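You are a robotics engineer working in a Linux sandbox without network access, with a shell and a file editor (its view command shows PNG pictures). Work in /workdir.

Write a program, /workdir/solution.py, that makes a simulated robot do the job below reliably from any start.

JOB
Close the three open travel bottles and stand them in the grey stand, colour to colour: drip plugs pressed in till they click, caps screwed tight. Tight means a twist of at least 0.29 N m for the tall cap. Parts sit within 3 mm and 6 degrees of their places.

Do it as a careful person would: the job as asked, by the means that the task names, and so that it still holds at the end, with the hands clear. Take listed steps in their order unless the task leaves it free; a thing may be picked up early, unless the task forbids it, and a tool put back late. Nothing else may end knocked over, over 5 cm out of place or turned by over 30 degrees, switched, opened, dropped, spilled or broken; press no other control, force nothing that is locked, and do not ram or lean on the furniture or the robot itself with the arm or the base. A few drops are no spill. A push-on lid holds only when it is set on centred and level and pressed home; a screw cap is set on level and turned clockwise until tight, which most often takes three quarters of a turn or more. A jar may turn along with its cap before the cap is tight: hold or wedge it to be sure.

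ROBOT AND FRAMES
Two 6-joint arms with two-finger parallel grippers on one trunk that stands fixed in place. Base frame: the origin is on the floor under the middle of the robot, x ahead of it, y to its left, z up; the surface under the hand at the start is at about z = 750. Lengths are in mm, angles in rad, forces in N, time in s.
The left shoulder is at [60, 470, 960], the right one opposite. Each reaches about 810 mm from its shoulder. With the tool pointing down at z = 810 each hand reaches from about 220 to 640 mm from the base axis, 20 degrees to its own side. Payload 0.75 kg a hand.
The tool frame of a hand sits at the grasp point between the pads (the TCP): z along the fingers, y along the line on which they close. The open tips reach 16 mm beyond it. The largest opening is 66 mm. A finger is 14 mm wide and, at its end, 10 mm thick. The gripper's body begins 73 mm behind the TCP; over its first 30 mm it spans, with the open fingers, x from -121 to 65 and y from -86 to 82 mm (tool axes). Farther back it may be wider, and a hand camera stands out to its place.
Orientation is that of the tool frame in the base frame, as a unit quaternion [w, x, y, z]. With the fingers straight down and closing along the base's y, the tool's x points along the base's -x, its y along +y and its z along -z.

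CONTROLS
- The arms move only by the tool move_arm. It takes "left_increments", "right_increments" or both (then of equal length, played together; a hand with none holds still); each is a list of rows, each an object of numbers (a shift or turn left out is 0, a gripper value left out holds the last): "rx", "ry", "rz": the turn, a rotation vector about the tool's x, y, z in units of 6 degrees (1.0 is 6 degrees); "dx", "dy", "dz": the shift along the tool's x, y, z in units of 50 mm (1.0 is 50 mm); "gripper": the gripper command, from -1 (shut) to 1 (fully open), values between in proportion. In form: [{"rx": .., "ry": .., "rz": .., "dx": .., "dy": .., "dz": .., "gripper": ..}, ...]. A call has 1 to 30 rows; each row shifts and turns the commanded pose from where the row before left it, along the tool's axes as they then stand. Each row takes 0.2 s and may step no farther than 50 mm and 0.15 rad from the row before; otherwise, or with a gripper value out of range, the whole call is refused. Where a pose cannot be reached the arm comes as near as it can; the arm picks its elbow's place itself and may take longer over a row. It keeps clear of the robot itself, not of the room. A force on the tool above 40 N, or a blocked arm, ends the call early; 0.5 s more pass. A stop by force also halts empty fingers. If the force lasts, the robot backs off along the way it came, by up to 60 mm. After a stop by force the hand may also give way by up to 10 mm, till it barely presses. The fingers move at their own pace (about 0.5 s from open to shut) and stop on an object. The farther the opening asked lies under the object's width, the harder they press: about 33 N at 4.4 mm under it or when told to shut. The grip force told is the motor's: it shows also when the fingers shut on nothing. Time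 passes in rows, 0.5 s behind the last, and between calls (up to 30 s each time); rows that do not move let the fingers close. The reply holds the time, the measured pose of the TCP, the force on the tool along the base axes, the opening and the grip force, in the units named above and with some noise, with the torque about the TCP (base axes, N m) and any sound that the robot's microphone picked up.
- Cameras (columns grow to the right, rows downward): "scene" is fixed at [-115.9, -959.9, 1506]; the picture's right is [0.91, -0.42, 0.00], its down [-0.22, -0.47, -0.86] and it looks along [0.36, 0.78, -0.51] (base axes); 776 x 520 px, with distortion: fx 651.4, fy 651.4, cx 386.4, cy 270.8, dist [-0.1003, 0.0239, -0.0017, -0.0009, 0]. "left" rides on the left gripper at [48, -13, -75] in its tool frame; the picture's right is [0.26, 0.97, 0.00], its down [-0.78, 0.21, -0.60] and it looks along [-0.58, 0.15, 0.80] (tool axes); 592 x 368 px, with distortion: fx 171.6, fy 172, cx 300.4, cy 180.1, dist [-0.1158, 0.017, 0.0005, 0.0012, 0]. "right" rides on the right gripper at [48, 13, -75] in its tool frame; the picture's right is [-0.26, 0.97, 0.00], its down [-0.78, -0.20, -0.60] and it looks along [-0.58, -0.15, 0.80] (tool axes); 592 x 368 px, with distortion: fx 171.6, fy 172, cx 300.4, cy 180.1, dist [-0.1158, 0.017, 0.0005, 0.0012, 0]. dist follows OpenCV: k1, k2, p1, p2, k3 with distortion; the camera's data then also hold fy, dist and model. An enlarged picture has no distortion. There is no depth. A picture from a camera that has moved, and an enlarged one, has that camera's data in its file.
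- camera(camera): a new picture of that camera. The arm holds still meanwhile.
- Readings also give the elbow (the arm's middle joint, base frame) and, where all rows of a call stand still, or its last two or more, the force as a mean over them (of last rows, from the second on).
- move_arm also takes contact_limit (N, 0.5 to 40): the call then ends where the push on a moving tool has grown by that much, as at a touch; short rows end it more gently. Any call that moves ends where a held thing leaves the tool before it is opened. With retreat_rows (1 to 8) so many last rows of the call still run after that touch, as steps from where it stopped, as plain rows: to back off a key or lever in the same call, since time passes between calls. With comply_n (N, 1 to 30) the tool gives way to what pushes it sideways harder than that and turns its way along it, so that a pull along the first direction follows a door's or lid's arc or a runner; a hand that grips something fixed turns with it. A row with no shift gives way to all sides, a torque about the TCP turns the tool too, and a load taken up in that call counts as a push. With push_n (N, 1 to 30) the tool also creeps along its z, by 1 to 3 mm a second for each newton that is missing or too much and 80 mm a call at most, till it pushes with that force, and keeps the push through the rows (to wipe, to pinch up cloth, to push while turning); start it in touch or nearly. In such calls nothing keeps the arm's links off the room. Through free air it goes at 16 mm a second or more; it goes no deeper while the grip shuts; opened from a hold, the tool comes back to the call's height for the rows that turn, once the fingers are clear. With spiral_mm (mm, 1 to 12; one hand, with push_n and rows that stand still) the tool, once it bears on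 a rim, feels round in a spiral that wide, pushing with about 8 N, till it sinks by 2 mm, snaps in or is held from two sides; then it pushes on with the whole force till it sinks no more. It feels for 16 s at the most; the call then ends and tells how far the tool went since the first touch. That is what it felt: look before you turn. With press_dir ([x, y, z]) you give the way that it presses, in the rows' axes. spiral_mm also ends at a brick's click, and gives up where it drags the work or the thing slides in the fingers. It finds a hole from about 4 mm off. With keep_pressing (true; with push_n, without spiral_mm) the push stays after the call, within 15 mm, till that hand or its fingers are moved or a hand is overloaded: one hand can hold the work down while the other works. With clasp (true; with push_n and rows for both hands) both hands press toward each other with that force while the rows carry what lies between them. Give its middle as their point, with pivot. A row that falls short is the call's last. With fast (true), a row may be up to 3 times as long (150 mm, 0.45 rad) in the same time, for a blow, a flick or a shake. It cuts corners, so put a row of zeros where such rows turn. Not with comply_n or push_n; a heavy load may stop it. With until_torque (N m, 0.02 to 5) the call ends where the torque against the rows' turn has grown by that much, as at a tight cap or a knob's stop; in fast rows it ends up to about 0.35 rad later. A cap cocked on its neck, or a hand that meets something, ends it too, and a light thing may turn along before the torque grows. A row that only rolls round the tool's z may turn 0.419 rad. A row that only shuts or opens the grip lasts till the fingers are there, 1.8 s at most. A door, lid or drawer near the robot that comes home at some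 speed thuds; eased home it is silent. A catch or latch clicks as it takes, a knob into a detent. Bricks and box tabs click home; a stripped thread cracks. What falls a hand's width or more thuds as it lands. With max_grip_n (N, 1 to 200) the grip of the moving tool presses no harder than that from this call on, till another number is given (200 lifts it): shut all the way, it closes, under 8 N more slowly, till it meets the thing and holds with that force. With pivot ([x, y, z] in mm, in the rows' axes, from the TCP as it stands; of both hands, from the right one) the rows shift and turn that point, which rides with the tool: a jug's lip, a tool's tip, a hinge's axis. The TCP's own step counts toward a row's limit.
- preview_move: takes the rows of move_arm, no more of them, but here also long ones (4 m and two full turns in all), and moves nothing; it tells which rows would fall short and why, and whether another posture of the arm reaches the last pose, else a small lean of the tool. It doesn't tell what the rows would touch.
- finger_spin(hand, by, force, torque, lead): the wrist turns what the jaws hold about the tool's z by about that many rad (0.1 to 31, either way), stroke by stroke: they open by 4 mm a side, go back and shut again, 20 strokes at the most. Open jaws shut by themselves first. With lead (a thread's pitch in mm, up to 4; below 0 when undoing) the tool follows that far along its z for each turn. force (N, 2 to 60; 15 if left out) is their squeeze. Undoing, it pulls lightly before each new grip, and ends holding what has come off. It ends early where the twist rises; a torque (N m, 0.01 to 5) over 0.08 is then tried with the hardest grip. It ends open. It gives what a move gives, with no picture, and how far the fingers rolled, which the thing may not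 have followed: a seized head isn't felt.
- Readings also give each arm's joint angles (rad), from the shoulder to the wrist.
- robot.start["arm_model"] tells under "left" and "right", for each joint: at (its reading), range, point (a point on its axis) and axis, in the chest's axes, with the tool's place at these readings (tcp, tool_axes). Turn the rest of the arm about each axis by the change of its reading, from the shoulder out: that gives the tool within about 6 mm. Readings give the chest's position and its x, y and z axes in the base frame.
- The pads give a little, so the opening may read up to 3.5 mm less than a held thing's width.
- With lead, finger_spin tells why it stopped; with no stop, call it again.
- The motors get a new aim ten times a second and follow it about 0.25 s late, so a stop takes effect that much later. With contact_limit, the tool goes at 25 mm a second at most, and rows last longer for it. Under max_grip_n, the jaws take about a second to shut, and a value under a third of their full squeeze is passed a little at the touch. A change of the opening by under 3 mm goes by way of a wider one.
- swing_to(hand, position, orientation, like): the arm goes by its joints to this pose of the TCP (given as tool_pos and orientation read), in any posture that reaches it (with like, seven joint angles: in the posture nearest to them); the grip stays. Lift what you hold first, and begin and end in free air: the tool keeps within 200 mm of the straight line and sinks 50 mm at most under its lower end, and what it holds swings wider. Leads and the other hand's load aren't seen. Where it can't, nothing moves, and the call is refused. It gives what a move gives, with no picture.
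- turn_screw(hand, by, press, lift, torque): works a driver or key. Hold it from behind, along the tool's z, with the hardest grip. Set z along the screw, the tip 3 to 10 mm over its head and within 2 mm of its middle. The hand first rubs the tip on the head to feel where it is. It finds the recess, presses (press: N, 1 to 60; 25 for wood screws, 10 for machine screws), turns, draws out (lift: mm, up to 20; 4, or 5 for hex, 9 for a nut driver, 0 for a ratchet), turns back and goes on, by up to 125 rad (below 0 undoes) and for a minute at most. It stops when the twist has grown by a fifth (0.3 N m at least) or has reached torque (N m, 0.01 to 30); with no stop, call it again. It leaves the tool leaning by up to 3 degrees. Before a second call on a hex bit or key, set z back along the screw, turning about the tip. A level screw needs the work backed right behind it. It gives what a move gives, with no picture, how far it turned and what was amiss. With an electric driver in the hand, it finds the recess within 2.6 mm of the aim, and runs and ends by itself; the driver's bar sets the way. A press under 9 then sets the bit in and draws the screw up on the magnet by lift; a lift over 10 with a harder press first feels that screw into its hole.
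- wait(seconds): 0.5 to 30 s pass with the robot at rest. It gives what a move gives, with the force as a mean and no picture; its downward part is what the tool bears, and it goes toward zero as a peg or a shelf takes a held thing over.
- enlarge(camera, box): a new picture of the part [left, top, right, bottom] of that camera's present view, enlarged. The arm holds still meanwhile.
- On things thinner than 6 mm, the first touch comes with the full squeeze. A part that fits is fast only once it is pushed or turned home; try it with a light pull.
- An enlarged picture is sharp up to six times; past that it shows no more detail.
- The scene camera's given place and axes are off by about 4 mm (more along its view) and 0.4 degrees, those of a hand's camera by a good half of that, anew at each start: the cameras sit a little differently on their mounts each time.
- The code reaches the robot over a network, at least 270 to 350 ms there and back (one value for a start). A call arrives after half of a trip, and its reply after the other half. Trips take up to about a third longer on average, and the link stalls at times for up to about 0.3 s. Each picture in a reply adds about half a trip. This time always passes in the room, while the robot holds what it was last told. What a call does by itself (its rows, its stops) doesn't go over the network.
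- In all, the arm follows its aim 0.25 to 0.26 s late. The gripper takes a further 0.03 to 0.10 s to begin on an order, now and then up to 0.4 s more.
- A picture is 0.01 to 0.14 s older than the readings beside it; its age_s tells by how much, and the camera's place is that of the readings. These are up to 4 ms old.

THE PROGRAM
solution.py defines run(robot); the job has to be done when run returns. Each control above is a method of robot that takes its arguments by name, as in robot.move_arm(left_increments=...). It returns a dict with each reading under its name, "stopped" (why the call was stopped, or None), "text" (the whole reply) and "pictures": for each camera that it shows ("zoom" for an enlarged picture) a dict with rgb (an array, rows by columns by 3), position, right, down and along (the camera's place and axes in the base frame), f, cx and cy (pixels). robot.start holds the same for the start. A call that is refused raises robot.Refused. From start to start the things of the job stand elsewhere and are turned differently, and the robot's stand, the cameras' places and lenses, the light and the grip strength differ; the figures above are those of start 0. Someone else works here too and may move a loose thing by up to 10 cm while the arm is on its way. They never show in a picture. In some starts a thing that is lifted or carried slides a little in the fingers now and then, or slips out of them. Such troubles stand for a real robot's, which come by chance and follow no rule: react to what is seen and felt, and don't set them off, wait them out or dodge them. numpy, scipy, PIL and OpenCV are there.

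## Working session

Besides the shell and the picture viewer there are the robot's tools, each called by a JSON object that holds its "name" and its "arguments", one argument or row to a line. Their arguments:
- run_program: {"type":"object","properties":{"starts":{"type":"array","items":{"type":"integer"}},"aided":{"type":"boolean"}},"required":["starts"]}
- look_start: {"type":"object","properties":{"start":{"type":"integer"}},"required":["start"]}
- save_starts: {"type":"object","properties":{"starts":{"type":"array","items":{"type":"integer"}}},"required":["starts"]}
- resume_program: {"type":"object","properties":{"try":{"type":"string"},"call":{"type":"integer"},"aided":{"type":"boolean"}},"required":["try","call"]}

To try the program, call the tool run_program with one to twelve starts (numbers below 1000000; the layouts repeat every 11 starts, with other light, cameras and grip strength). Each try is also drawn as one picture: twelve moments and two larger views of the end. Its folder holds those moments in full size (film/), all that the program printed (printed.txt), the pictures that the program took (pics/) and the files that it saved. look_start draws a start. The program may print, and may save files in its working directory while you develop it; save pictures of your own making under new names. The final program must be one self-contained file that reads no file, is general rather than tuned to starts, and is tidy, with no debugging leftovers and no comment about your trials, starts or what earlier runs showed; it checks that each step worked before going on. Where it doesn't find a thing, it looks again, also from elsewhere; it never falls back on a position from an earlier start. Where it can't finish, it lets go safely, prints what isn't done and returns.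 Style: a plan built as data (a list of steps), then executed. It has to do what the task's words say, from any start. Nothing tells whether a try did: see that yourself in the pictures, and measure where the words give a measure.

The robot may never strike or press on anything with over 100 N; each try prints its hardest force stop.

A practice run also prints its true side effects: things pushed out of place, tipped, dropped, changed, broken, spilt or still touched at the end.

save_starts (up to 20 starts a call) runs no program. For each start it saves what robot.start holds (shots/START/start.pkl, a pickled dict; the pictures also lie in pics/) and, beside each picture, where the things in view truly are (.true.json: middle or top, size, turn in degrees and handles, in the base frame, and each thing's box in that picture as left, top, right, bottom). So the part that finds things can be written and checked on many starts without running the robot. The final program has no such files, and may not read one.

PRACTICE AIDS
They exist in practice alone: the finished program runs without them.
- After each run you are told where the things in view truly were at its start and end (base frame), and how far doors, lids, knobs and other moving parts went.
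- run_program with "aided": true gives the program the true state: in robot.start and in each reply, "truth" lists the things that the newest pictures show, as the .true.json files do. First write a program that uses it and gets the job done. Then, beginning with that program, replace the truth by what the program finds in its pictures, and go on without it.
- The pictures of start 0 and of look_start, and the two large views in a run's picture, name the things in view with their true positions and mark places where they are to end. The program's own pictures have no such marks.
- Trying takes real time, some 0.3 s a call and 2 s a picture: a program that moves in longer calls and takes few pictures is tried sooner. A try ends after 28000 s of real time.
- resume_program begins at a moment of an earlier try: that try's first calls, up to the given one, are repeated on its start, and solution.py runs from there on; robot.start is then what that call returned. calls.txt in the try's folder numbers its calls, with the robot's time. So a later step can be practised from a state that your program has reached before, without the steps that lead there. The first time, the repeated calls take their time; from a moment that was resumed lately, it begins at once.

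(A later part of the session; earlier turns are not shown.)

```bash
cd /workdir/runs; for s in 26 50 12 21 9 2; do echo == $s; grep -v " go \|swing\|  rec \|^  \|Traceback" 018_start$s/debug.txt | awk '/STEP stand the/{p=1} p' | grep "TROUBLE\|PRINT\|load .* bottle\|skipped\|>>\|found\|sink\|line_up" | grep -v "line_up -> rise \(2[234]\|1[0-6]\)\|sink -> rise -\?[0-4]\.\|snap" | cut -c1-175 | head -24; done
```

```text
== 26
[136 249] TROUBLE slide 18 late the green bottle False
[141 257]   (look skipped)
[145 263]   load 0.90/4 dfoot [ 9.2 -0.3 14.8] dtilt 0.9 w 34.0 the green bottle at [ 441.8 -114.5  833.9] tilt 1.1 az -27 | err [ 0.  -1.5 -1.1] tilt 1 yaw -18
[176 316] TROUBLE drop the green plug at [ 503.2 -152.3  844.6] tilt 0.5 az 102 | err [-47.   44.5  77.6] tilt 0 yaw 75
[179 321] PRINT Setback while trying to press the green drip plug in till it clicks: the green plug has slipped out of the fingers
[196 346]    found the green plug at [ 503.4 -153.4  767.5] tilt 0.0 az 64 | err [3.2 0.4 0.5] tilt 0 yaw 83
[228 405]    line_up -> rise 9.7 F [0.  1.6 1.1] off [-0.1 -0.8]
[239 414] PRINT Setback while trying to set the green cap on its bottle: the right arm has no clear way
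[256 451] TROUBLE drop the green cap at [317.3  10.3 879. ] tilt 89.3 az 172 | err [ -0.   -0.9 115. ] tilt 90 yaw 82
[257 452]    >> thud 
[262 465] PRINT Setback while trying to set the green cap on its bottle: the green cap has slipped out of the fingers
[279 498]    found the green cap at [317.1   8.3 765. ] tilt 89.7 az 172 | err [ 0.8 -2.   1. ] tilt 90 yaw 82
[305 539]    sink -> rise 6.0 F [-0.8  1.4  1.9] off [ 1.3 -0.1]
== 50
[115 207] TROUBLE slide 24 no the blue bottle False
[121 215]   load 0.83/4 dfoot [ 7.1 -0.3 20.3] dtilt 1.4 w 33.8 the blue bottle at [624.8  82.7 815.4] tilt 0.9 az -153 | err [-1.1 -3.2 -1.6] tilt 1 yaw 9
[124 221]   load 0.94/1 dfoot [ 0.5 -0.2  0.2] dtilt 0.5 w 33.3 the blue bottle at [399.3 144.2 855.9] tilt 1.7 az 156 | err [-0.8 -3.   0.9] tilt 1 yaw 28
[201 338]    sink -> rise 12.5 F [-2.2 -4.   5.7] off [1.  1.2]
== 12
[116 217] TROUBLE slide 24 late the green bottle False
[121 225]   (look skipped)
[123 228]   load 1.00/4 dfoot [ 8.2 -1.5 19.1] dtilt 1.4 w 32.7 the green bottle at [393.6 -98.  833.4] tilt 1.4 az 119 | err [ 0.2 -0.5  0.4] tilt 2 yaw -15
[143 258]    sink -> rise 17.1 F [-1.  -1.   8.8] off [3.5 3.6]
[148 264]   load 1.00/1 dfoot [ 4.4 -0.4 -1.5] dtilt 3.9 w 32.6 the green bottle at [ 392.3 -100.6  855.1] tilt 4.7 az 69 | err [ 0.1 -0.3  0.1] tilt 4 yaw -14
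[187 322] TROUBLE drop the green plug at [ 330.4 -134.8  844.6] tilt 0.7 az -175 | err [ 2.7  0.7 77.6] tilt 0 yaw -41
[191 329] PRINT Setback while trying to press the green drip plug in till it clicks: the green plug has slipped out of the fingers
[206 350]    found the green plug at [ 329.8 -135.2  767.5] tilt 0.0 az 118 | err [0.2 0.3 0.5] tilt 0 yaw -38
[256 435] TROUBLE drop the green cap at [414.7 -43.6 882. ] tilt 0.2 az -158 | err [ -37.5 -124.4  110. ] tilt 0 yaw -22
[257 436]    >> thud 
[259 439] PRINT Setback while trying to set the green cap on its bottle: the green cap has slipped out of the fingers
[325 516]    found NOT ('cap', 'green')
[325 516] PRINT Setback while trying to set the green cap on its bottle: the green cap is not in sight
[388 598]    found NOT ('cap', 'green')
[388 598] PRINT Setback while trying to set the green cap on its bottle: the green cap is not in sight
[451 682]    found NOT ('cap', 'green')
[451 682] PRINT Setback while trying to set the green cap on its bottle: the green cap is not in sight
[513 763]    found NOT ('cap', 'green')
[513 763] PRINT Setback while trying to set the green cap on its bottle: the green cap is not in sight
[576 846]    found NOT ('cap', 'green')
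[576 846] PRINT Setback while trying to set the green cap on its bottle: the green cap is not in sight
[639 929]    found NOT ('cap', 'green')
[639 929] PRINT Setback while trying to set the green cap on its bottle: the green cap is not in sight
[701 1011]    found NOT ('cap', 'green')
== 21
[118 206] TROUBLE slide 18 no the blue bottle False
[124 213]   load 0.82/4 dfoot [ 8.7 -0.1 18.2] dtilt 0.3 w 33.2 the blue bottle at [ 590.9 -103.9  824.5] tilt 0.5 az 85 | err [ 0.2  0.5 -0.5] tilt 1 yaw -132
[130 224]   load 0.85/1 dfoot [0.8 0.2 1.6] dtilt 0.9 w 32.9 the blue bottle at [394.  142.1 856.4] tilt 1.6 az -129 | err [1.  0.1 0.4] tilt 1 yaw -104
[131 224] PRINT Setback while trying to stand the blue bottle in its hole: the right arm cannot reach [394. 142. 887.]
[137 235]   load 0.94/1 dfoot [ 0.2 -0.1  0.1] dtilt 0.2 w 32.9 the blue bottle at [ 589.8 -106.8  842.2] tilt 1.2 az -158 | err [-0.7 -1.   0.2] tilt 1 yaw -134
== 9
[130 208]    found the blue cap at [483.7  83.3 772.4] tilt 0.0 az -70 | err [1.8 0.6 0.4] tilt 0 yaw 12
[130 208]    found the blue plug at [533.9  66.4 767.5] tilt 0.0 az -139 | err [2.2 0.2 0.5] tilt 0 yaw -14
[139 236] TROUBLE slide 18 blind the blue bottle False
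[144 243]   (look skipped)
[147 250]   (look skipped)
[152 257]    line_up -> rise 31.3 F [-4.3  3.   9.1] off [ 0.5 -0.8]
[157 263]   load 0.97/3 dfoot [ 4.6 -0.5 14.3] dtilt 1.9 w 33.1 the blue bottle at [410.7 103.4 837.8] tilt 2.4 az -40 | err [ 0.3  0.  -0.2] tilt 2 yaw -147
[197 311]    found the green cap at [ 490.5 -270.6  766.4] tilt 0.0 az 104 | err [ 1.2 -2.   0.4] tilt 0 yaw 164
[208 342] TROUBLE drop the blue plug at [517.2  69.2 814. ] tilt 0.3 az 90 | err [-14.9   3.   47. ] tilt 0 yaw -14
[211 347] PRINT Setback while trying to press the blue drip plug in till it clicks: the blue plug has slipped out of the fingers
[227 368]    found the blue plug at [518.6  69.1 767.5] tilt 0.0 az 48 | err [1.6 0.9 0.5] tilt 0 yaw -14
[277 439]    found the green cap at [ 490.4 -270.5  766.4] tilt 0.0 az -89 | err [ 1.  -1.9  0.4] tilt 0 yaw 164
[288 469] TROUBLE drop the blue cap at [482.4  83.9 842.9] tilt 1.4 az -99 | err [ 0.2  1.4 70.9] tilt 0 yaw 12
[292 476] PRINT Setback while trying to set the blue cap on its bottle: the blue cap has slipped out of the fingers
[308 497]    found the blue cap at [484.3  84.7 772.4] tilt 0.0 az 61 | err [1.1 0.3 0.4] tilt 0 yaw 13
[315 515] PRINT Setback while trying to set the blue cap on its bottle: the blue cap is not where it was
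[329 534]    found the blue cap at [484.8 168.2 770.4] tilt 90.0 az 86 | err [0.7 0.8 0.4] tilt 90 yaw -2
[378 609]    found the green cap at [ 490.1 -270.7  766.4] tilt 0.0 az 174 | err [ 0.8 -2.1  0.4] tilt 0 yaw 164
== 2
[123 223] TROUBLE slide 38 no the green bottle False
[131 236] PRINT Setback while trying to stand the green bottle in its hole: the green bottle has slid out of its grip
[148 267] TROUBLE slide 17 late the green bottle False
[153 275]   (look skipped)
[157 282]   load 0.88/4 dfoot [13.5 -0.1 12.6] dtilt 0.8 w 33.1 the green bottle at [ 421.  -111.4  831.9] tilt 1.4 az -42 | err [ 0.8 -1.1 -1.1] tilt 0 yaw 94
[200 348] TROUBLE drop the green plug at [ 440.9 -139.5  877.1] tilt 0.1 az 127 | err [-83.   31.6 110.1] tilt 0 yaw 104
[203 352] PRINT Setback while trying to press the green drip plug in till it clicks: the green plug has slipped out of the fingers
[219 374]    found the green plug at [ 454.3 -199.6  765. ] tilt 117.0 az 33 | err [ 2.7 -2.1  0. ] tilt 118 yaw -34
[222 374] PRINT Setback while trying to press the green drip plug in till it clicks: no grip brings the green plug to its place
[237 415]    found the blue plug at [ 672.8 -245.7  761.5] tilt 0.0 az 86 | err [ 4.  -1.8  0.5] tilt 0 yaw -88
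[237 415] PRINT Setback while trying to press the green drip plug in till it clicks: no grip brings the green plug to its place
[253 454]    found the blue plug at [ 672.3 -245.8  761.5] tilt 0.0 az -26 | err [ 3.5 -1.9  0.5] tilt 0 yaw -88
[253 454] PRINT Setback while trying to press the green drip plug in till it clicks: no grip brings the green plug to its place
[268 493]    found the blue plug at [ 672.8 -245.6  761.5] tilt 0.0 az -172 | err [ 4.  -1.7  0.5] tilt 0 yaw -88
[268 493] PRINT Setback while trying to press the green drip plug in till it clicks: no grip brings the green plug to its place
[283 531]    found the blue plug at [ 672.3 -245.5  761.5] tilt 0.0 az 2 | err [ 3.4 -1.6  0.5] tilt 0 yaw -88
[283 531] PRINT Setback while trying to press the green drip plug in till it clicks: no grip brings the green plug to its place
[298 575]    found the blue plug at [ 672.9 -245.8  761.5] tilt 0.0 az -27 | err [ 4.1 -1.9  0.5] tilt 0 yaw -88
[298 575] PRINT Setback while trying to press the green drip plug in till it clicks: no grip brings the green plug to its place
[313 617]    found the blue plug at [ 672.6 -245.8  761.5] tilt 0.0 az 165 | err [ 3.8 -1.9  0.5] tilt 0 yaw -88
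[313 617] PRINT Setback while trying to press the green drip plug in till it clicks: no grip brings the green plug to its place
[328 655]    found the blue plug at [ 672.9 -245.8  761.5] tilt 0.0 az 30 | err [ 4.1 -1.9  0.5] tilt 0 yaw -88
[328 655] PRINT Setback while trying to press the green drip plug in till it clicks: no grip brings the green plug to its place
[344 696]    found the blue plug at [ 673.  -246.   761.5] tilt 0.0 az -95 | err [ 4.2 -2.1  0.5] tilt 0 yaw -88
```

```bash
cd /workdir/runs; ls 018_start2/film | tail -4; ls 018_start2/pics | tail -3; grep -v " go \|  rec " 018_start9/debug.txt | awk '/\[292 476\]/{p=1} /\[329 534\]/{p=0} p' | cut -c1-190; grep "SEARCH" 018_start9/debug.txt 017*/debug.txt | grep -v all | wc -l
```

```text
08_567s.png
09_618s.png
10_687s.png
11_744s.png
399_zoom.png
400_zoom.json
400_zoom.png
[292 476] PRINT Setback while trying to set the blue cap on its bottle: the blue cap has slipped out of the fingers
[298 488] SEARCH [('cap', 'blue')]
[308 497]    found the blue cap at [484.3  84.7 772.4] tilt 0.0 az 61 | err [1.1 0.3 0.4] tilt 0 yaw 13
[311 497] PLAN toward_seat the blue cap left g15f lean 15 hd -135 c 0.2+0.1 to [413.3  99.9 843. ] g15 sweep 0 []
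[315 515]   fit l 0.00 NONE the blue cap at [484.3  84.7 772.4] tilt 0.0 az 61 | err [  1.1 -82.7   2.4] tilt 90 yaw -2
[315 515] PRINT Setback while trying to set the blue cap on its bottle: the blue cap is not where it was
[318 524] SEARCH [('cap', 'blue')]
[320 528]      swing l ok 212 d 0.01 [ 321.9  230.  1090.4] 
45
```

View /workdir/runs/018_start2/film.png

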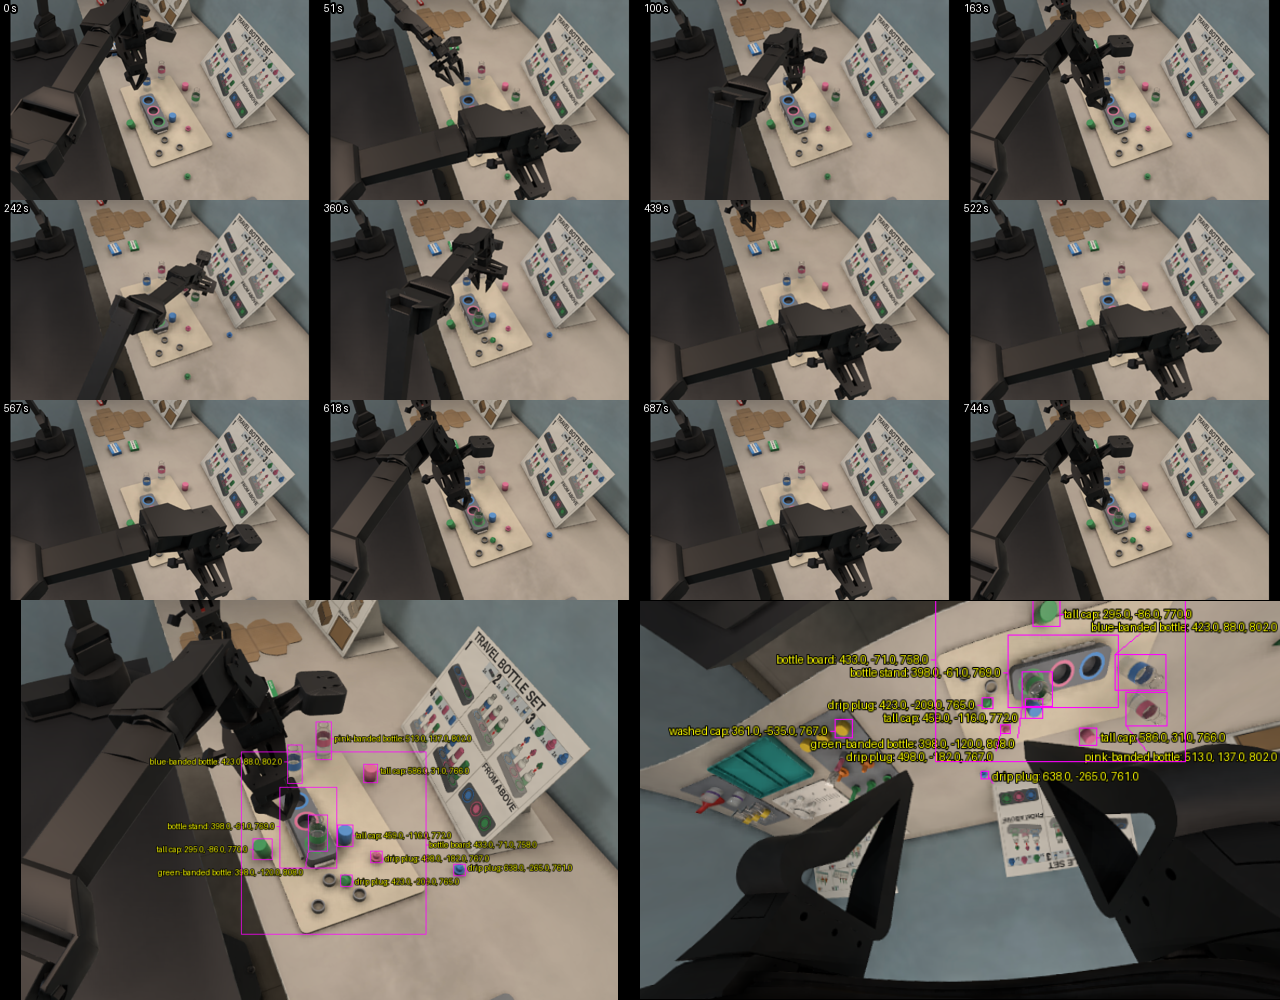

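```bash
cd /workdir/dev; ls; wc -l p*.py y_debug.py z_trouble.py; cat build.sh
```

```text
a1.py
a10.py
a11.py
a12.py
a13.py
a14.py
a15.py
a16.py
a2.py
a3.py
a4.py
a5.py
a6.py
a7.py
a8.py
a9.py
b1.py
base0.py
build.sh
c1.py
c2.py
c3.py
cal0.pkl
cal_004_start1.pkl
cal_004_start16.pkl
cal_004_start2.pkl
cal_004_start9.pkl
d1.py
e1.py
e2.py
e3.py
e4.py
e5.py
e6.py
e7.py
e8.py
ed1.py
ed2.py
ed3.py
ends.pkl
f1.py
f2.py
f3.py
f4.py
f5.py
fits.pkl
g1.py
g2.py
g3.py
g4.py
h1.py
h2.py
h3.py
h4.py
i1.py
i2.py
i3.py
i4.py
i5.py
i6.py
j1.py
j2.py
j3.py
k1.py
k2.py
k3.py
k4.py
k5.py
k6.py
kin0.py
o1.txt
o2.txt
o_0.txt
o_1.txt
o_10.txt
o_2.txt
o_3.txt
o_4.txt
o_5.txt
o_6.txt
o_7.txt
o_8.txt
o_9.txt
off.py
old
p1_geometry.py
p2a_vision.py
p2b_outline.py
p2c_shapes.py
p2d_parts.py
p3_arm.py
p4_paths.py
p5_eyes.py
p6_grips.py
p7_handling.py
p8_job.py
recs.pkl
sh.py
sub.py
t1.py
t2.py
vis0.py
x1.py
x2.py
x3.py
x4.py
x5.py
x_common.py
y_debug.py
z_cross.py
z_trouble.py
   192 p1_geometry.py
   227 p2a_vision.py
    75 p2b_outline.py
   286 p2c_shapes.py
   246 p2d_parts.py
   303 p3_arm.py
   131 p4_paths.py
   310 p5_eyes.py
   296 p6_grips.py
   289 p7_handling.py
   189 p8_job.py
   117 y_debug.py
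    34 z_trouble.py
  2695 total
#!/bin/bash
cd /workdir/dev; cat p[0-9]*.py "$@" > ../solution.py; python3 -m py_compile ../solution.py && wc -l ../solution.py
```

```bash
cd /workdir/dev; cat p8_job.py; cat y_debug.py z_trouble.py
```

```text
# ---------------------------------------------------------------- the job

@dataclass(frozen=True)
class Step:
    action: str
    subject: str
    words: str
    tidies_up: bool = False

    def __str__(self):
        return self.words.format(self.subject)


PREPARATION = [Step("find_stand", "", "find the stand"),
               *(Step("calibrate", side, "tie the {} hand and its camera to the stand") for side in SIDES),
               Step("find_parts", "", "find the bottles, plugs and caps")]
CLOSING = (("stand_bottle", "stand the {} bottle in its hole"),
           ("press_plug", "press the {} drip plug in till it clicks"),
           ("set_cap", "set the {} cap on its bottle"),
           ("screw_cap", "screw the {} cap tight"))
FARTHEST_HOLD = 722.0
ATTEMPTS = 10


class Job:
    """The steps of the job. Each checks its result and may be begun again after a setback."""

    def __init__(self, robot):
        self.robot = robot
        self.arms = {side: Arm(robot, side) for side in SIDES}
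        self.eyes = Eyes(robot, self.arms)
        self.room = self.handler = None
        self.tight = set()

    def closing_plan(self):
        """Bottle by bottle toward the farther arm, which holds each from the side that is still free."""
        holder = max(self.arms.values(), key=lambda arm: arm.distance_to(self.room.stand.centre))
        order = sorted(COLOURS, key=lambda colour: -holder.distance_to(self.room.stand.hole(colour)))
        plan = [Step(action, colour, words) for colour in order for action, words in CLOSING]
        if holder.distance_to(self.room.stand.hole(order[0])) > FARTHEST_HOLD:
            plan.insert(len(CLOSING), Step("move_home", order[0], "move the {} bottle to its own hole", True))
            plan.insert(0, Step("borrow_hole", order[0], "use the middle hole for closing the {} bottle"))
        return plan

    def execute(self, plan):
        """Do the steps in turn and give those left undone; a failure ends the work on its bottle."""
        undone = []
        for step in plan:
            blocked = any(failed.subject not in COLOURS or failed.subject == step.subject for failed in undone)
            if (blocked and not step.tidies_up) or not self.attempt(step):
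                undone.append(step)
        return undone

    def attempt(self, step):
        for _ in range(ATTEMPTS):
            try:
                if any(arm.load for arm in self.arms.values()):
                    raise Setback("a hand is not free")
                getattr(self, step.action)(step.subject)
                return True
            except (Setback, self.robot.Refused) as reason:
                print(f"Setback while trying to {step}: {reason}")
                self.free_hands()
        return False

    def free_hands(self):
        """Put back what is still held, open the fingers and draw the hands away, the upper one first."""
        for elsewhere in (False, True, True) if self.handler else ():
            try:
                for arm in sorted(self.arms.values(), key=lambda arm: -arm.pose[2, 3]):
                    self.free_hand(arm, elsewhere)
                for arm in sorted(self.arms.values(), key=lambda arm: -arm.pose[2, 3]):
                    self.eyes.mover.rest(arm)
                return
            except (Setback, self.robot.Refused) as reason:
                print(f"Setback while freeing the hands: {reason}")

    def free_hand(self, arm, elsewhere):
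        arm.read(self.robot.wait(seconds=0.5))
        if arm.load and not arm.holds_load():
            arm.load, arm.retreat = None, shifted(arm.pose, UP * 50)
        if arm.load and arm.retreat is None:
            reach = self.handler.planner.parking(arm) if elsewhere else arm.origin
            (self.handler.deliver if arm.load.kind == "bottle" else self.handler.put_down)(reach)
        if arm.load or arm.retreat is not None:
            self.handler.let_go(arm)

    # preparation

    def find_stand(self, _):
        self.eyes.find_stand()
        self.room, self.handler = self.eyes.room, Handler(self.eyes)

    def calibrate(self, side):
        self.eyes.calibrate(self.arms[side])

    def find_parts(self, _):
        self.eyes.search(itertools.product(PROFILES, COLOURS))

    # closing a bottle

    def locate(self, kind, colour):
        if (kind, colour) not in self.room.parts:
            self.eyes.search([(kind, colour)])
        if (kind, colour) not in self.room.parts:
            raise Setback(f"the {colour} {kind} is not in sight")
        return self.room.parts[kind, colour]

    def fetch(self, kind, colour):
        self.eyes.review()
        self.locate(kind, colour)
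        return self.handler.bring(kind, colour)

    def leave_seated(self, arm):
        left = self.handler.let_go(arm)
        if not self.room.is_seated(self.eyes.confirm(arm, left, 3, 0.03)):
            raise Setback(f"{left} does not sit in its place")

    def stand_bottle(self, colour):
        bottle = self.locate("bottle", colour)
        if not self.room.is_seated(bottle):
            self.room.note(replace(bottle, capped=colour in self.tight))
            fitted = ["plug"] * (colour in self.room.plugged) + ["cap"] * (colour in self.tight)
            for kind in fitted:
                self.room.parts.pop((kind, colour), None)
            self.leave_seated(self.fetch("bottle", colour))
            for kind in fitted:
                self.room.note(self.room.seat(kind, colour))

    def borrow_hole(self, colour):
        """Where one arm cannot get to a hole, its bottle is closed in the middle one."""
        self.room.borrowed[colour] = COLOURS[1]

    def move_home(self, colour):
        self.room.borrowed.clear()
        self.stand_bottle(colour)

    def press_plug(self, colour):
        self.stand_bottle(colour)
        if colour in self.room.plugged:
            return
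        plug = self.locate("plug", colour)
        in_neck = self.room.is_in_neck(plug)
        arm = self.handler.press_again(plug) if in_neck else self.fetch("plug", colour)
        if arm.heard_click():
            self.room.plugged.add(colour)
        self.leave_seated(arm)
        if colour not in self.room.plugged and not in_neck:
            raise Setback(f"{plug} did not click")
        self.room.plugged.add(colour)

    def set_cap(self, colour):
        if not self.room.is_seated(self.locate("cap", colour)):
            self.press_plug(colour)
            if not self.room.is_seated(self.locate("plug", colour)):
                self.room.plugged.discard(colour)
                raise Setback(f"the {colour} plug is not home")
            self.leave_seated(self.fetch("cap", colour))

    def screw_cap(self, colour):
        self.stand_bottle(colour)
        self.set_cap(colour)
        self.eyes.review()
        handler, parts = self.handler, self.room.parts
        move = handler.make_room(lambda: handler.planner.screwing(parts["bottle", colour], parts["cap", colour]))
        with handler.trying(move.first, move.second):
            handler.screw(move)
        self.tight.add(colour)
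        for arm in (move.second.arm, move.first.arm):
            handler.let_go(arm)
        cap = self.eyes.confirm(move.second.arm, parts["cap", colour].shifted(-UP * 2), 4, 0.03)
        if not self.room.is_in_line(cap) or cap.rise > -THREAD_DEPTH / 2:
            raise Setback(f"{cap} has not gone down square")
        for kind in ("bottle", "plug"):
            seat = self.room.seat(kind, colour)
            self.room.note(seat.shifted((cap.middle - seat.middle) * [1, 1, 0]))


def run(robot):
    job = Job(robot)
    undone = job.execute(PREPARATION)
    undone = undone + [Step("", "", "close the bottles")] if undone else job.execute(job.closing_plan())
    job.free_hands()
    for step in undone:
        print(f"Not done: {step}")
    if not undone:
        print("All three bottles are closed and stand in their holes.")


import pickle, time, traceback, functools, builtins
np.set_printoptions(suppress=True,precision=1,linewidth=250)
LOG=[]; G={}; _F=open('debug.txt','w')
def dbg(*a): builtins.print(f"[{G['robot'].n} {G['robot'].t:.0f}]",*a,file=_F,flush=True)
def print(*a): builtins.print(*a); dbg('PRINT',*a)
_init=View.__init__
def _vi(self,picture):
    _init(self,picture); self.raw=picture['rgb']; self.call=G['robot'].n
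View.__init__=_vi
def pack(view):
    return dict(jpg=cv2.imencode('.jpg',np.ascontiguousarray(view.raw),[1,95,cv2.IMWRITE_JPEG_SAMPLING_FACTOR,cv2.IMWRITE_JPEG_SAMPLING_FACTOR_444])[1],focal=view.focal,middle=view.middle,dist=view.dist,told=view.told,pose=view.pose,tool=view.tool,call=view.call)
def packs(sights): return [dict(view=pack(s.view),covers=s.covers,drift=s.drift) for s in sights]
def save(): pickle.dump(LOG,open('log.pkl','wb'))
class Spy:
    def __init__(s,r): s.r=r; s.start=r.start; s.Refused=r.Refused; s.n=0; s.t=0; s.truth=r.start.get('truth',[])
    def note(s,r):
        s.t=r.get('time',s.t)
        if r.get('pictures') and r.get('truth'): s.truth=r['truth']; to_true(np.zeros(3))
        if r.get('heard') or r.get('stopped'): dbg('   >>',r.get('heard') or '',r.get('stopped') or '')
    def __getattr__(s,k):
        f=getattr(s.r,k)
        def g(**kw):
            s.n+=1
            try: r=f(**kw)
            except s.Refused as e: s.n-=1; dbg('   >> REFUSED',k,e,{a:np.round(b,2) for a,b in kw.items() if a in('like','position')},[a.joints.round(2).tolist() for a in G['job'].arms.values()]); raise
            s.note(r); return r
        return g
def truth_of(part):
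    ts=[t for t in G['robot'].truth if (part.colour+'-banded' if part.kind=='bottle' else 'drip plug' if part.kind=='plug' else 'tall cap') in t['name']]
    return min(ts,key=lambda t:norm(t['centre']-to_true(part.middle))) if ts else None
def to_true(p):
    t=[t for t in G['robot'].truth if t['name']=='bottle stand']
    if t and 'stand' not in G: G['stand']=np.array(t[0]['centre'][:2]+[STAND_Z],float)
    if 'stand' not in G or G.get('job') is None or G['job'].room is None: return p
    return G['stand']+rot_z(np.pi/2)@G['job'].room.stand.local(p)
def versus(part):
    t=truth_of(part); s=f'{part} at {part.middle} tilt {part.tilt/DEG:.1f} az {bearing(part.axis)/DEG:.0f}'
    return s if t is None else s+f" | err {to_true(part.middle)-t['centre']} tilt {t['tilt']} yaw {t['yaw']:.0f}"
def pk(p): return None if p is None else (p.kind,p.colour,p.pose)
def around(owner,name):
    def deco(f):
        old=getattr(owner,name); setattr(owner,name,lambda *a,**k:f(old,*a,**k))
    return deco
_rec=recognise
def recognise(kinds,colour,spot,floor,sights):
    part,score=_rec(kinds,colour,spot,floor,sights)
    dbg(f'  rec {spot} {score:.2f} n={len(sights)}',versus(part))
    LOG.append(dict(tag='rec',kinds=kinds,colour=colour,spot=spot,floor=floor,sights=packs(sights),pose=part.pose,kind=part.kind,score=score,truth=truth_of(part),mid=to_true(part.middle)))
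    return part,score
@around(Eyes,'overview')
def _(old,self):
    o=old(self); LOG.append(dict(tag='overview',sights=packs([s for s,a in o]),stand=(self.room.stand.centre,self.room.stand.heading),parts=[pk(p) for p in self.room.parts.values()])); return o
@around(Eyes,'search')
def _(old,self,wanted):
    wanted=list(wanted); dbg('SEARCH',wanted if len(wanted)<9 else 'all'); old(self,wanted)
    for k in wanted: dbg('   found',versus(self.room.parts[k]) if k in self.room.parts else f'NOT {k}')
@around(Eyes,'calibrate')
def _(old,self,arm):
    old(self,arm)
    dbg(arm.side,'n',len(arm.sightings),'zero',arm.true.zero*1000,'mount',gap(arm.told_mount,arm.mount)[:3],'err',np.array([norm(carry(arm.true.pose(j)@arm.mount@inverse(p),c)-c) for j,p,c,w in arm.sightings]))
@around(Eyes,'fit_from')
def _(old,self,arm,part,*a,**k):
    seen,sight=old(self,arm,part,*a,**k)
    dbg(f'  fit {arm.side[0]} {sight.share:.2f}',f'NONE {versus(part)}' if seen is None else f'd {seen.middle-part.middle} {versus(seen)}')
    LOG.append(dict(tag='fit',side=arm.side,sight=packs([sight])[0],prior=pk(part),seen=pk(seen),share=sight.share,truth=truth_of(seen or part),mid=to_true((seen or part).middle),width=arm.width))
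    return seen,sight
_fp=fit_part
def fit_part(part,sights,*a,**k):
    r=_fp(part,sights,*a,**k); G.setdefault('fits',[]).append(sights[0].share); G['sight']=sights[0]; return r
@around(Eyes,'check_load')
def _(old,self,arm):
    before=arm.load; G['fits']=[]; old(self,arm); v=G['sight'].view
    dbg(f'  load {max(G["fits"]):.2f}/{len(G["fits"])} dfoot {arm.load.foot-before.foot} dtilt {angle_between(arm.load.axis,before.axis)/DEG:.1f} w {arm.width}',versus(arm.load.moved(v.tool)))
    LOG.append(dict(tag='load',side=arm.side,sight=packs([G['sight']])[0],prior=pk(before.moved(v.tool)),seen=pk(arm.load.moved(v.tool)),share=max(G['fits']),truth=truth_of(arm.load.moved(v.tool)),mid=to_true(arm.load.moved(v.tool).middle),width=arm.width))
@around(Eyes,'find_seat')
def _(old,self,arm,*a):
    s=old(self,arm,*a); dbg('  seat',s.foot,'stand',self.room.stand.centre[:2],round(self.room.stand.heading/DEG,1)); return s
@around(Arm,'follow')
def _(old,self,path,learn=0.5,push=0.0):
    try: return old(self,path,learn,push)
    finally:
        e=gap(self.true.pose(path[-1]),self.pose); r=self.reply; o='left' if self.side=='right' else 'right'
        LOG.append(dict(tag='follow',side=self.side,call=G['robot'].n,target=path[-1],joints=self.joints,aim=self.aim,way=self.way.copy(),trim=self.trim,n=len(path),learn=learn,push=push,err=e))
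        if G.get('verbose'): dbg(f'      go {self.side[0]} n{len(path)} z {self.pose[2,3]:.1f} e {e[:3]} {e[3:]/DEG} F {self.force}'+(f' push {push} M {self.moment[2]:.2f} other {r[o+"_moment"][2]:.2f} Fo {r[o+"_wrist_force"]}' if push else ''))
@around(Arm,'shut')
def _(old,self):
    old(self); dbg('    shut',self.side[0],self.width,self.reply[self.side+'_gripper_force'])
for _n in ('close_in','line_up','sink','press','screw','let_go','put_down'):
    @around(Handler,_n)
    def _(old,self,*a,_n=_n):
        v=G.get('verbose'); G['verbose']=True; dbg('  go ',_n)
        try:
            r=old(self,*a)
            if _n=='screw': dbg('   screw ->',round(r/DEG))
            if _n in('line_up','sink','press'): dbg('  ',_n,'-> rise',round(a[0].carried.rise,1),'F',a[0].force,'off',(a[0].carried.foot-carry(a[1],a[0].load.foot))[:2] if len(a)>1 else '')
            return r
        finally: G['verbose']=v
for _n in ('toward_seat','aside','screwing'):
    @around(Planner,_n)
    def _(old,self,*a,_n=_n):
        m=old(self,*a); f,s=m.first,m.second
        dbg(f"PLAN {_n} {f.part} {f.arm.side} g{f.grip.slant/DEG:.0f}{'f' if f.grip.pose[1,1]<0 else ''} lean {np.arccos(-f.tool[2,2])/DEG:.0f} hd {bearing(f.tool[:3,2])/DEG:.0f} c {f.cost:.1f}+{s.cost:.1f} to {s.part.foot} g{s.grip.slant/DEG:.0f} sweep {m.sweep/DEG:.0f}",[str(b) for b in m.blockers]); return m
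@around(Job,'attempt')
def _(old,self,step):
    G['job']=self; dbg('STEP',step); r=old(self,step); save(); return r
_run=run
def run(robot):
    robot=G['robot']=Spy(robot)
    try: _run(robot)
    except Exception: print(traceback.format_exc())
    finally: save()
@around(Arm,'swing')
def _(old,self,joints):
    n=self.rows_played; d=abs(joints-self.joints).max(); r=old(self,joints)
    dbg('     swing',self.side[0],'ok' if r else 'REFUSED',n,f'd {d:.2f}',self.pose[:3,3],self.load or ''); return r

# practice overlay: made-up slides and losses, to exercise the recovery
T=dict(slides=None,drop=False,done=set())
def _rng():
    if 'rng' not in T: T['rng']=np.random.default_rng(int(abs(sum(G['robot'].start['left_tool_pos']))*10))
    return T['rng']
@around(Handler,'lift')
def _(old,self,arm):
    rng=_rng(); load=arm.load
    if load.kind=='bottle':
        key=(load.key,load.capped); n=T.setdefault('n',Counter()); n[key]+=1
        s=rng.choice([18,24,44] if n[key]==1 else [0,17])
        if s==44 and not load.capped: s=38
        blind=rng.choice(['no','late','blind']) if s<30 else 'no'
        dbg('TROUBLE slide',s,blind,load,load.capped)
        if s:
            arm.relax(); arm.open(arm.opening); arm.go(shifted(arm.pose,UP*s),40); arm.shut()
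        T['skip']={'no':0,'late':1,'blind':2}[blind]
        LIFT['bottle']-=s
        try: return old(self,arm)
        finally: LIFT['bottle']+=s
    old(self,arm)
    if load.key not in T['done'] and rng.random()<0.5: T['drop']=True
    T['done'].add(load.key)
@around(Eyes,'check_load')
def _(old,self,arm):
    if T.get('skip',0)>0: T['skip']-=1; return dbg('  (look skipped)')
    old(self,arm)
@around(Arm,'glide')
def _(old,self,leg):
    if T['drop'] and self.load and len(leg)>3:
        k=int(_rng().integers(1,len(leg)-1)); old(self,leg[:k+1]); T['drop']=False
        dbg('TROUBLE drop',versus(self.carried)); self.send([{'gripper':2*(self.width+8)/66-1}]); self.shut(); leg=leg[k:]
    old(self,leg)
```

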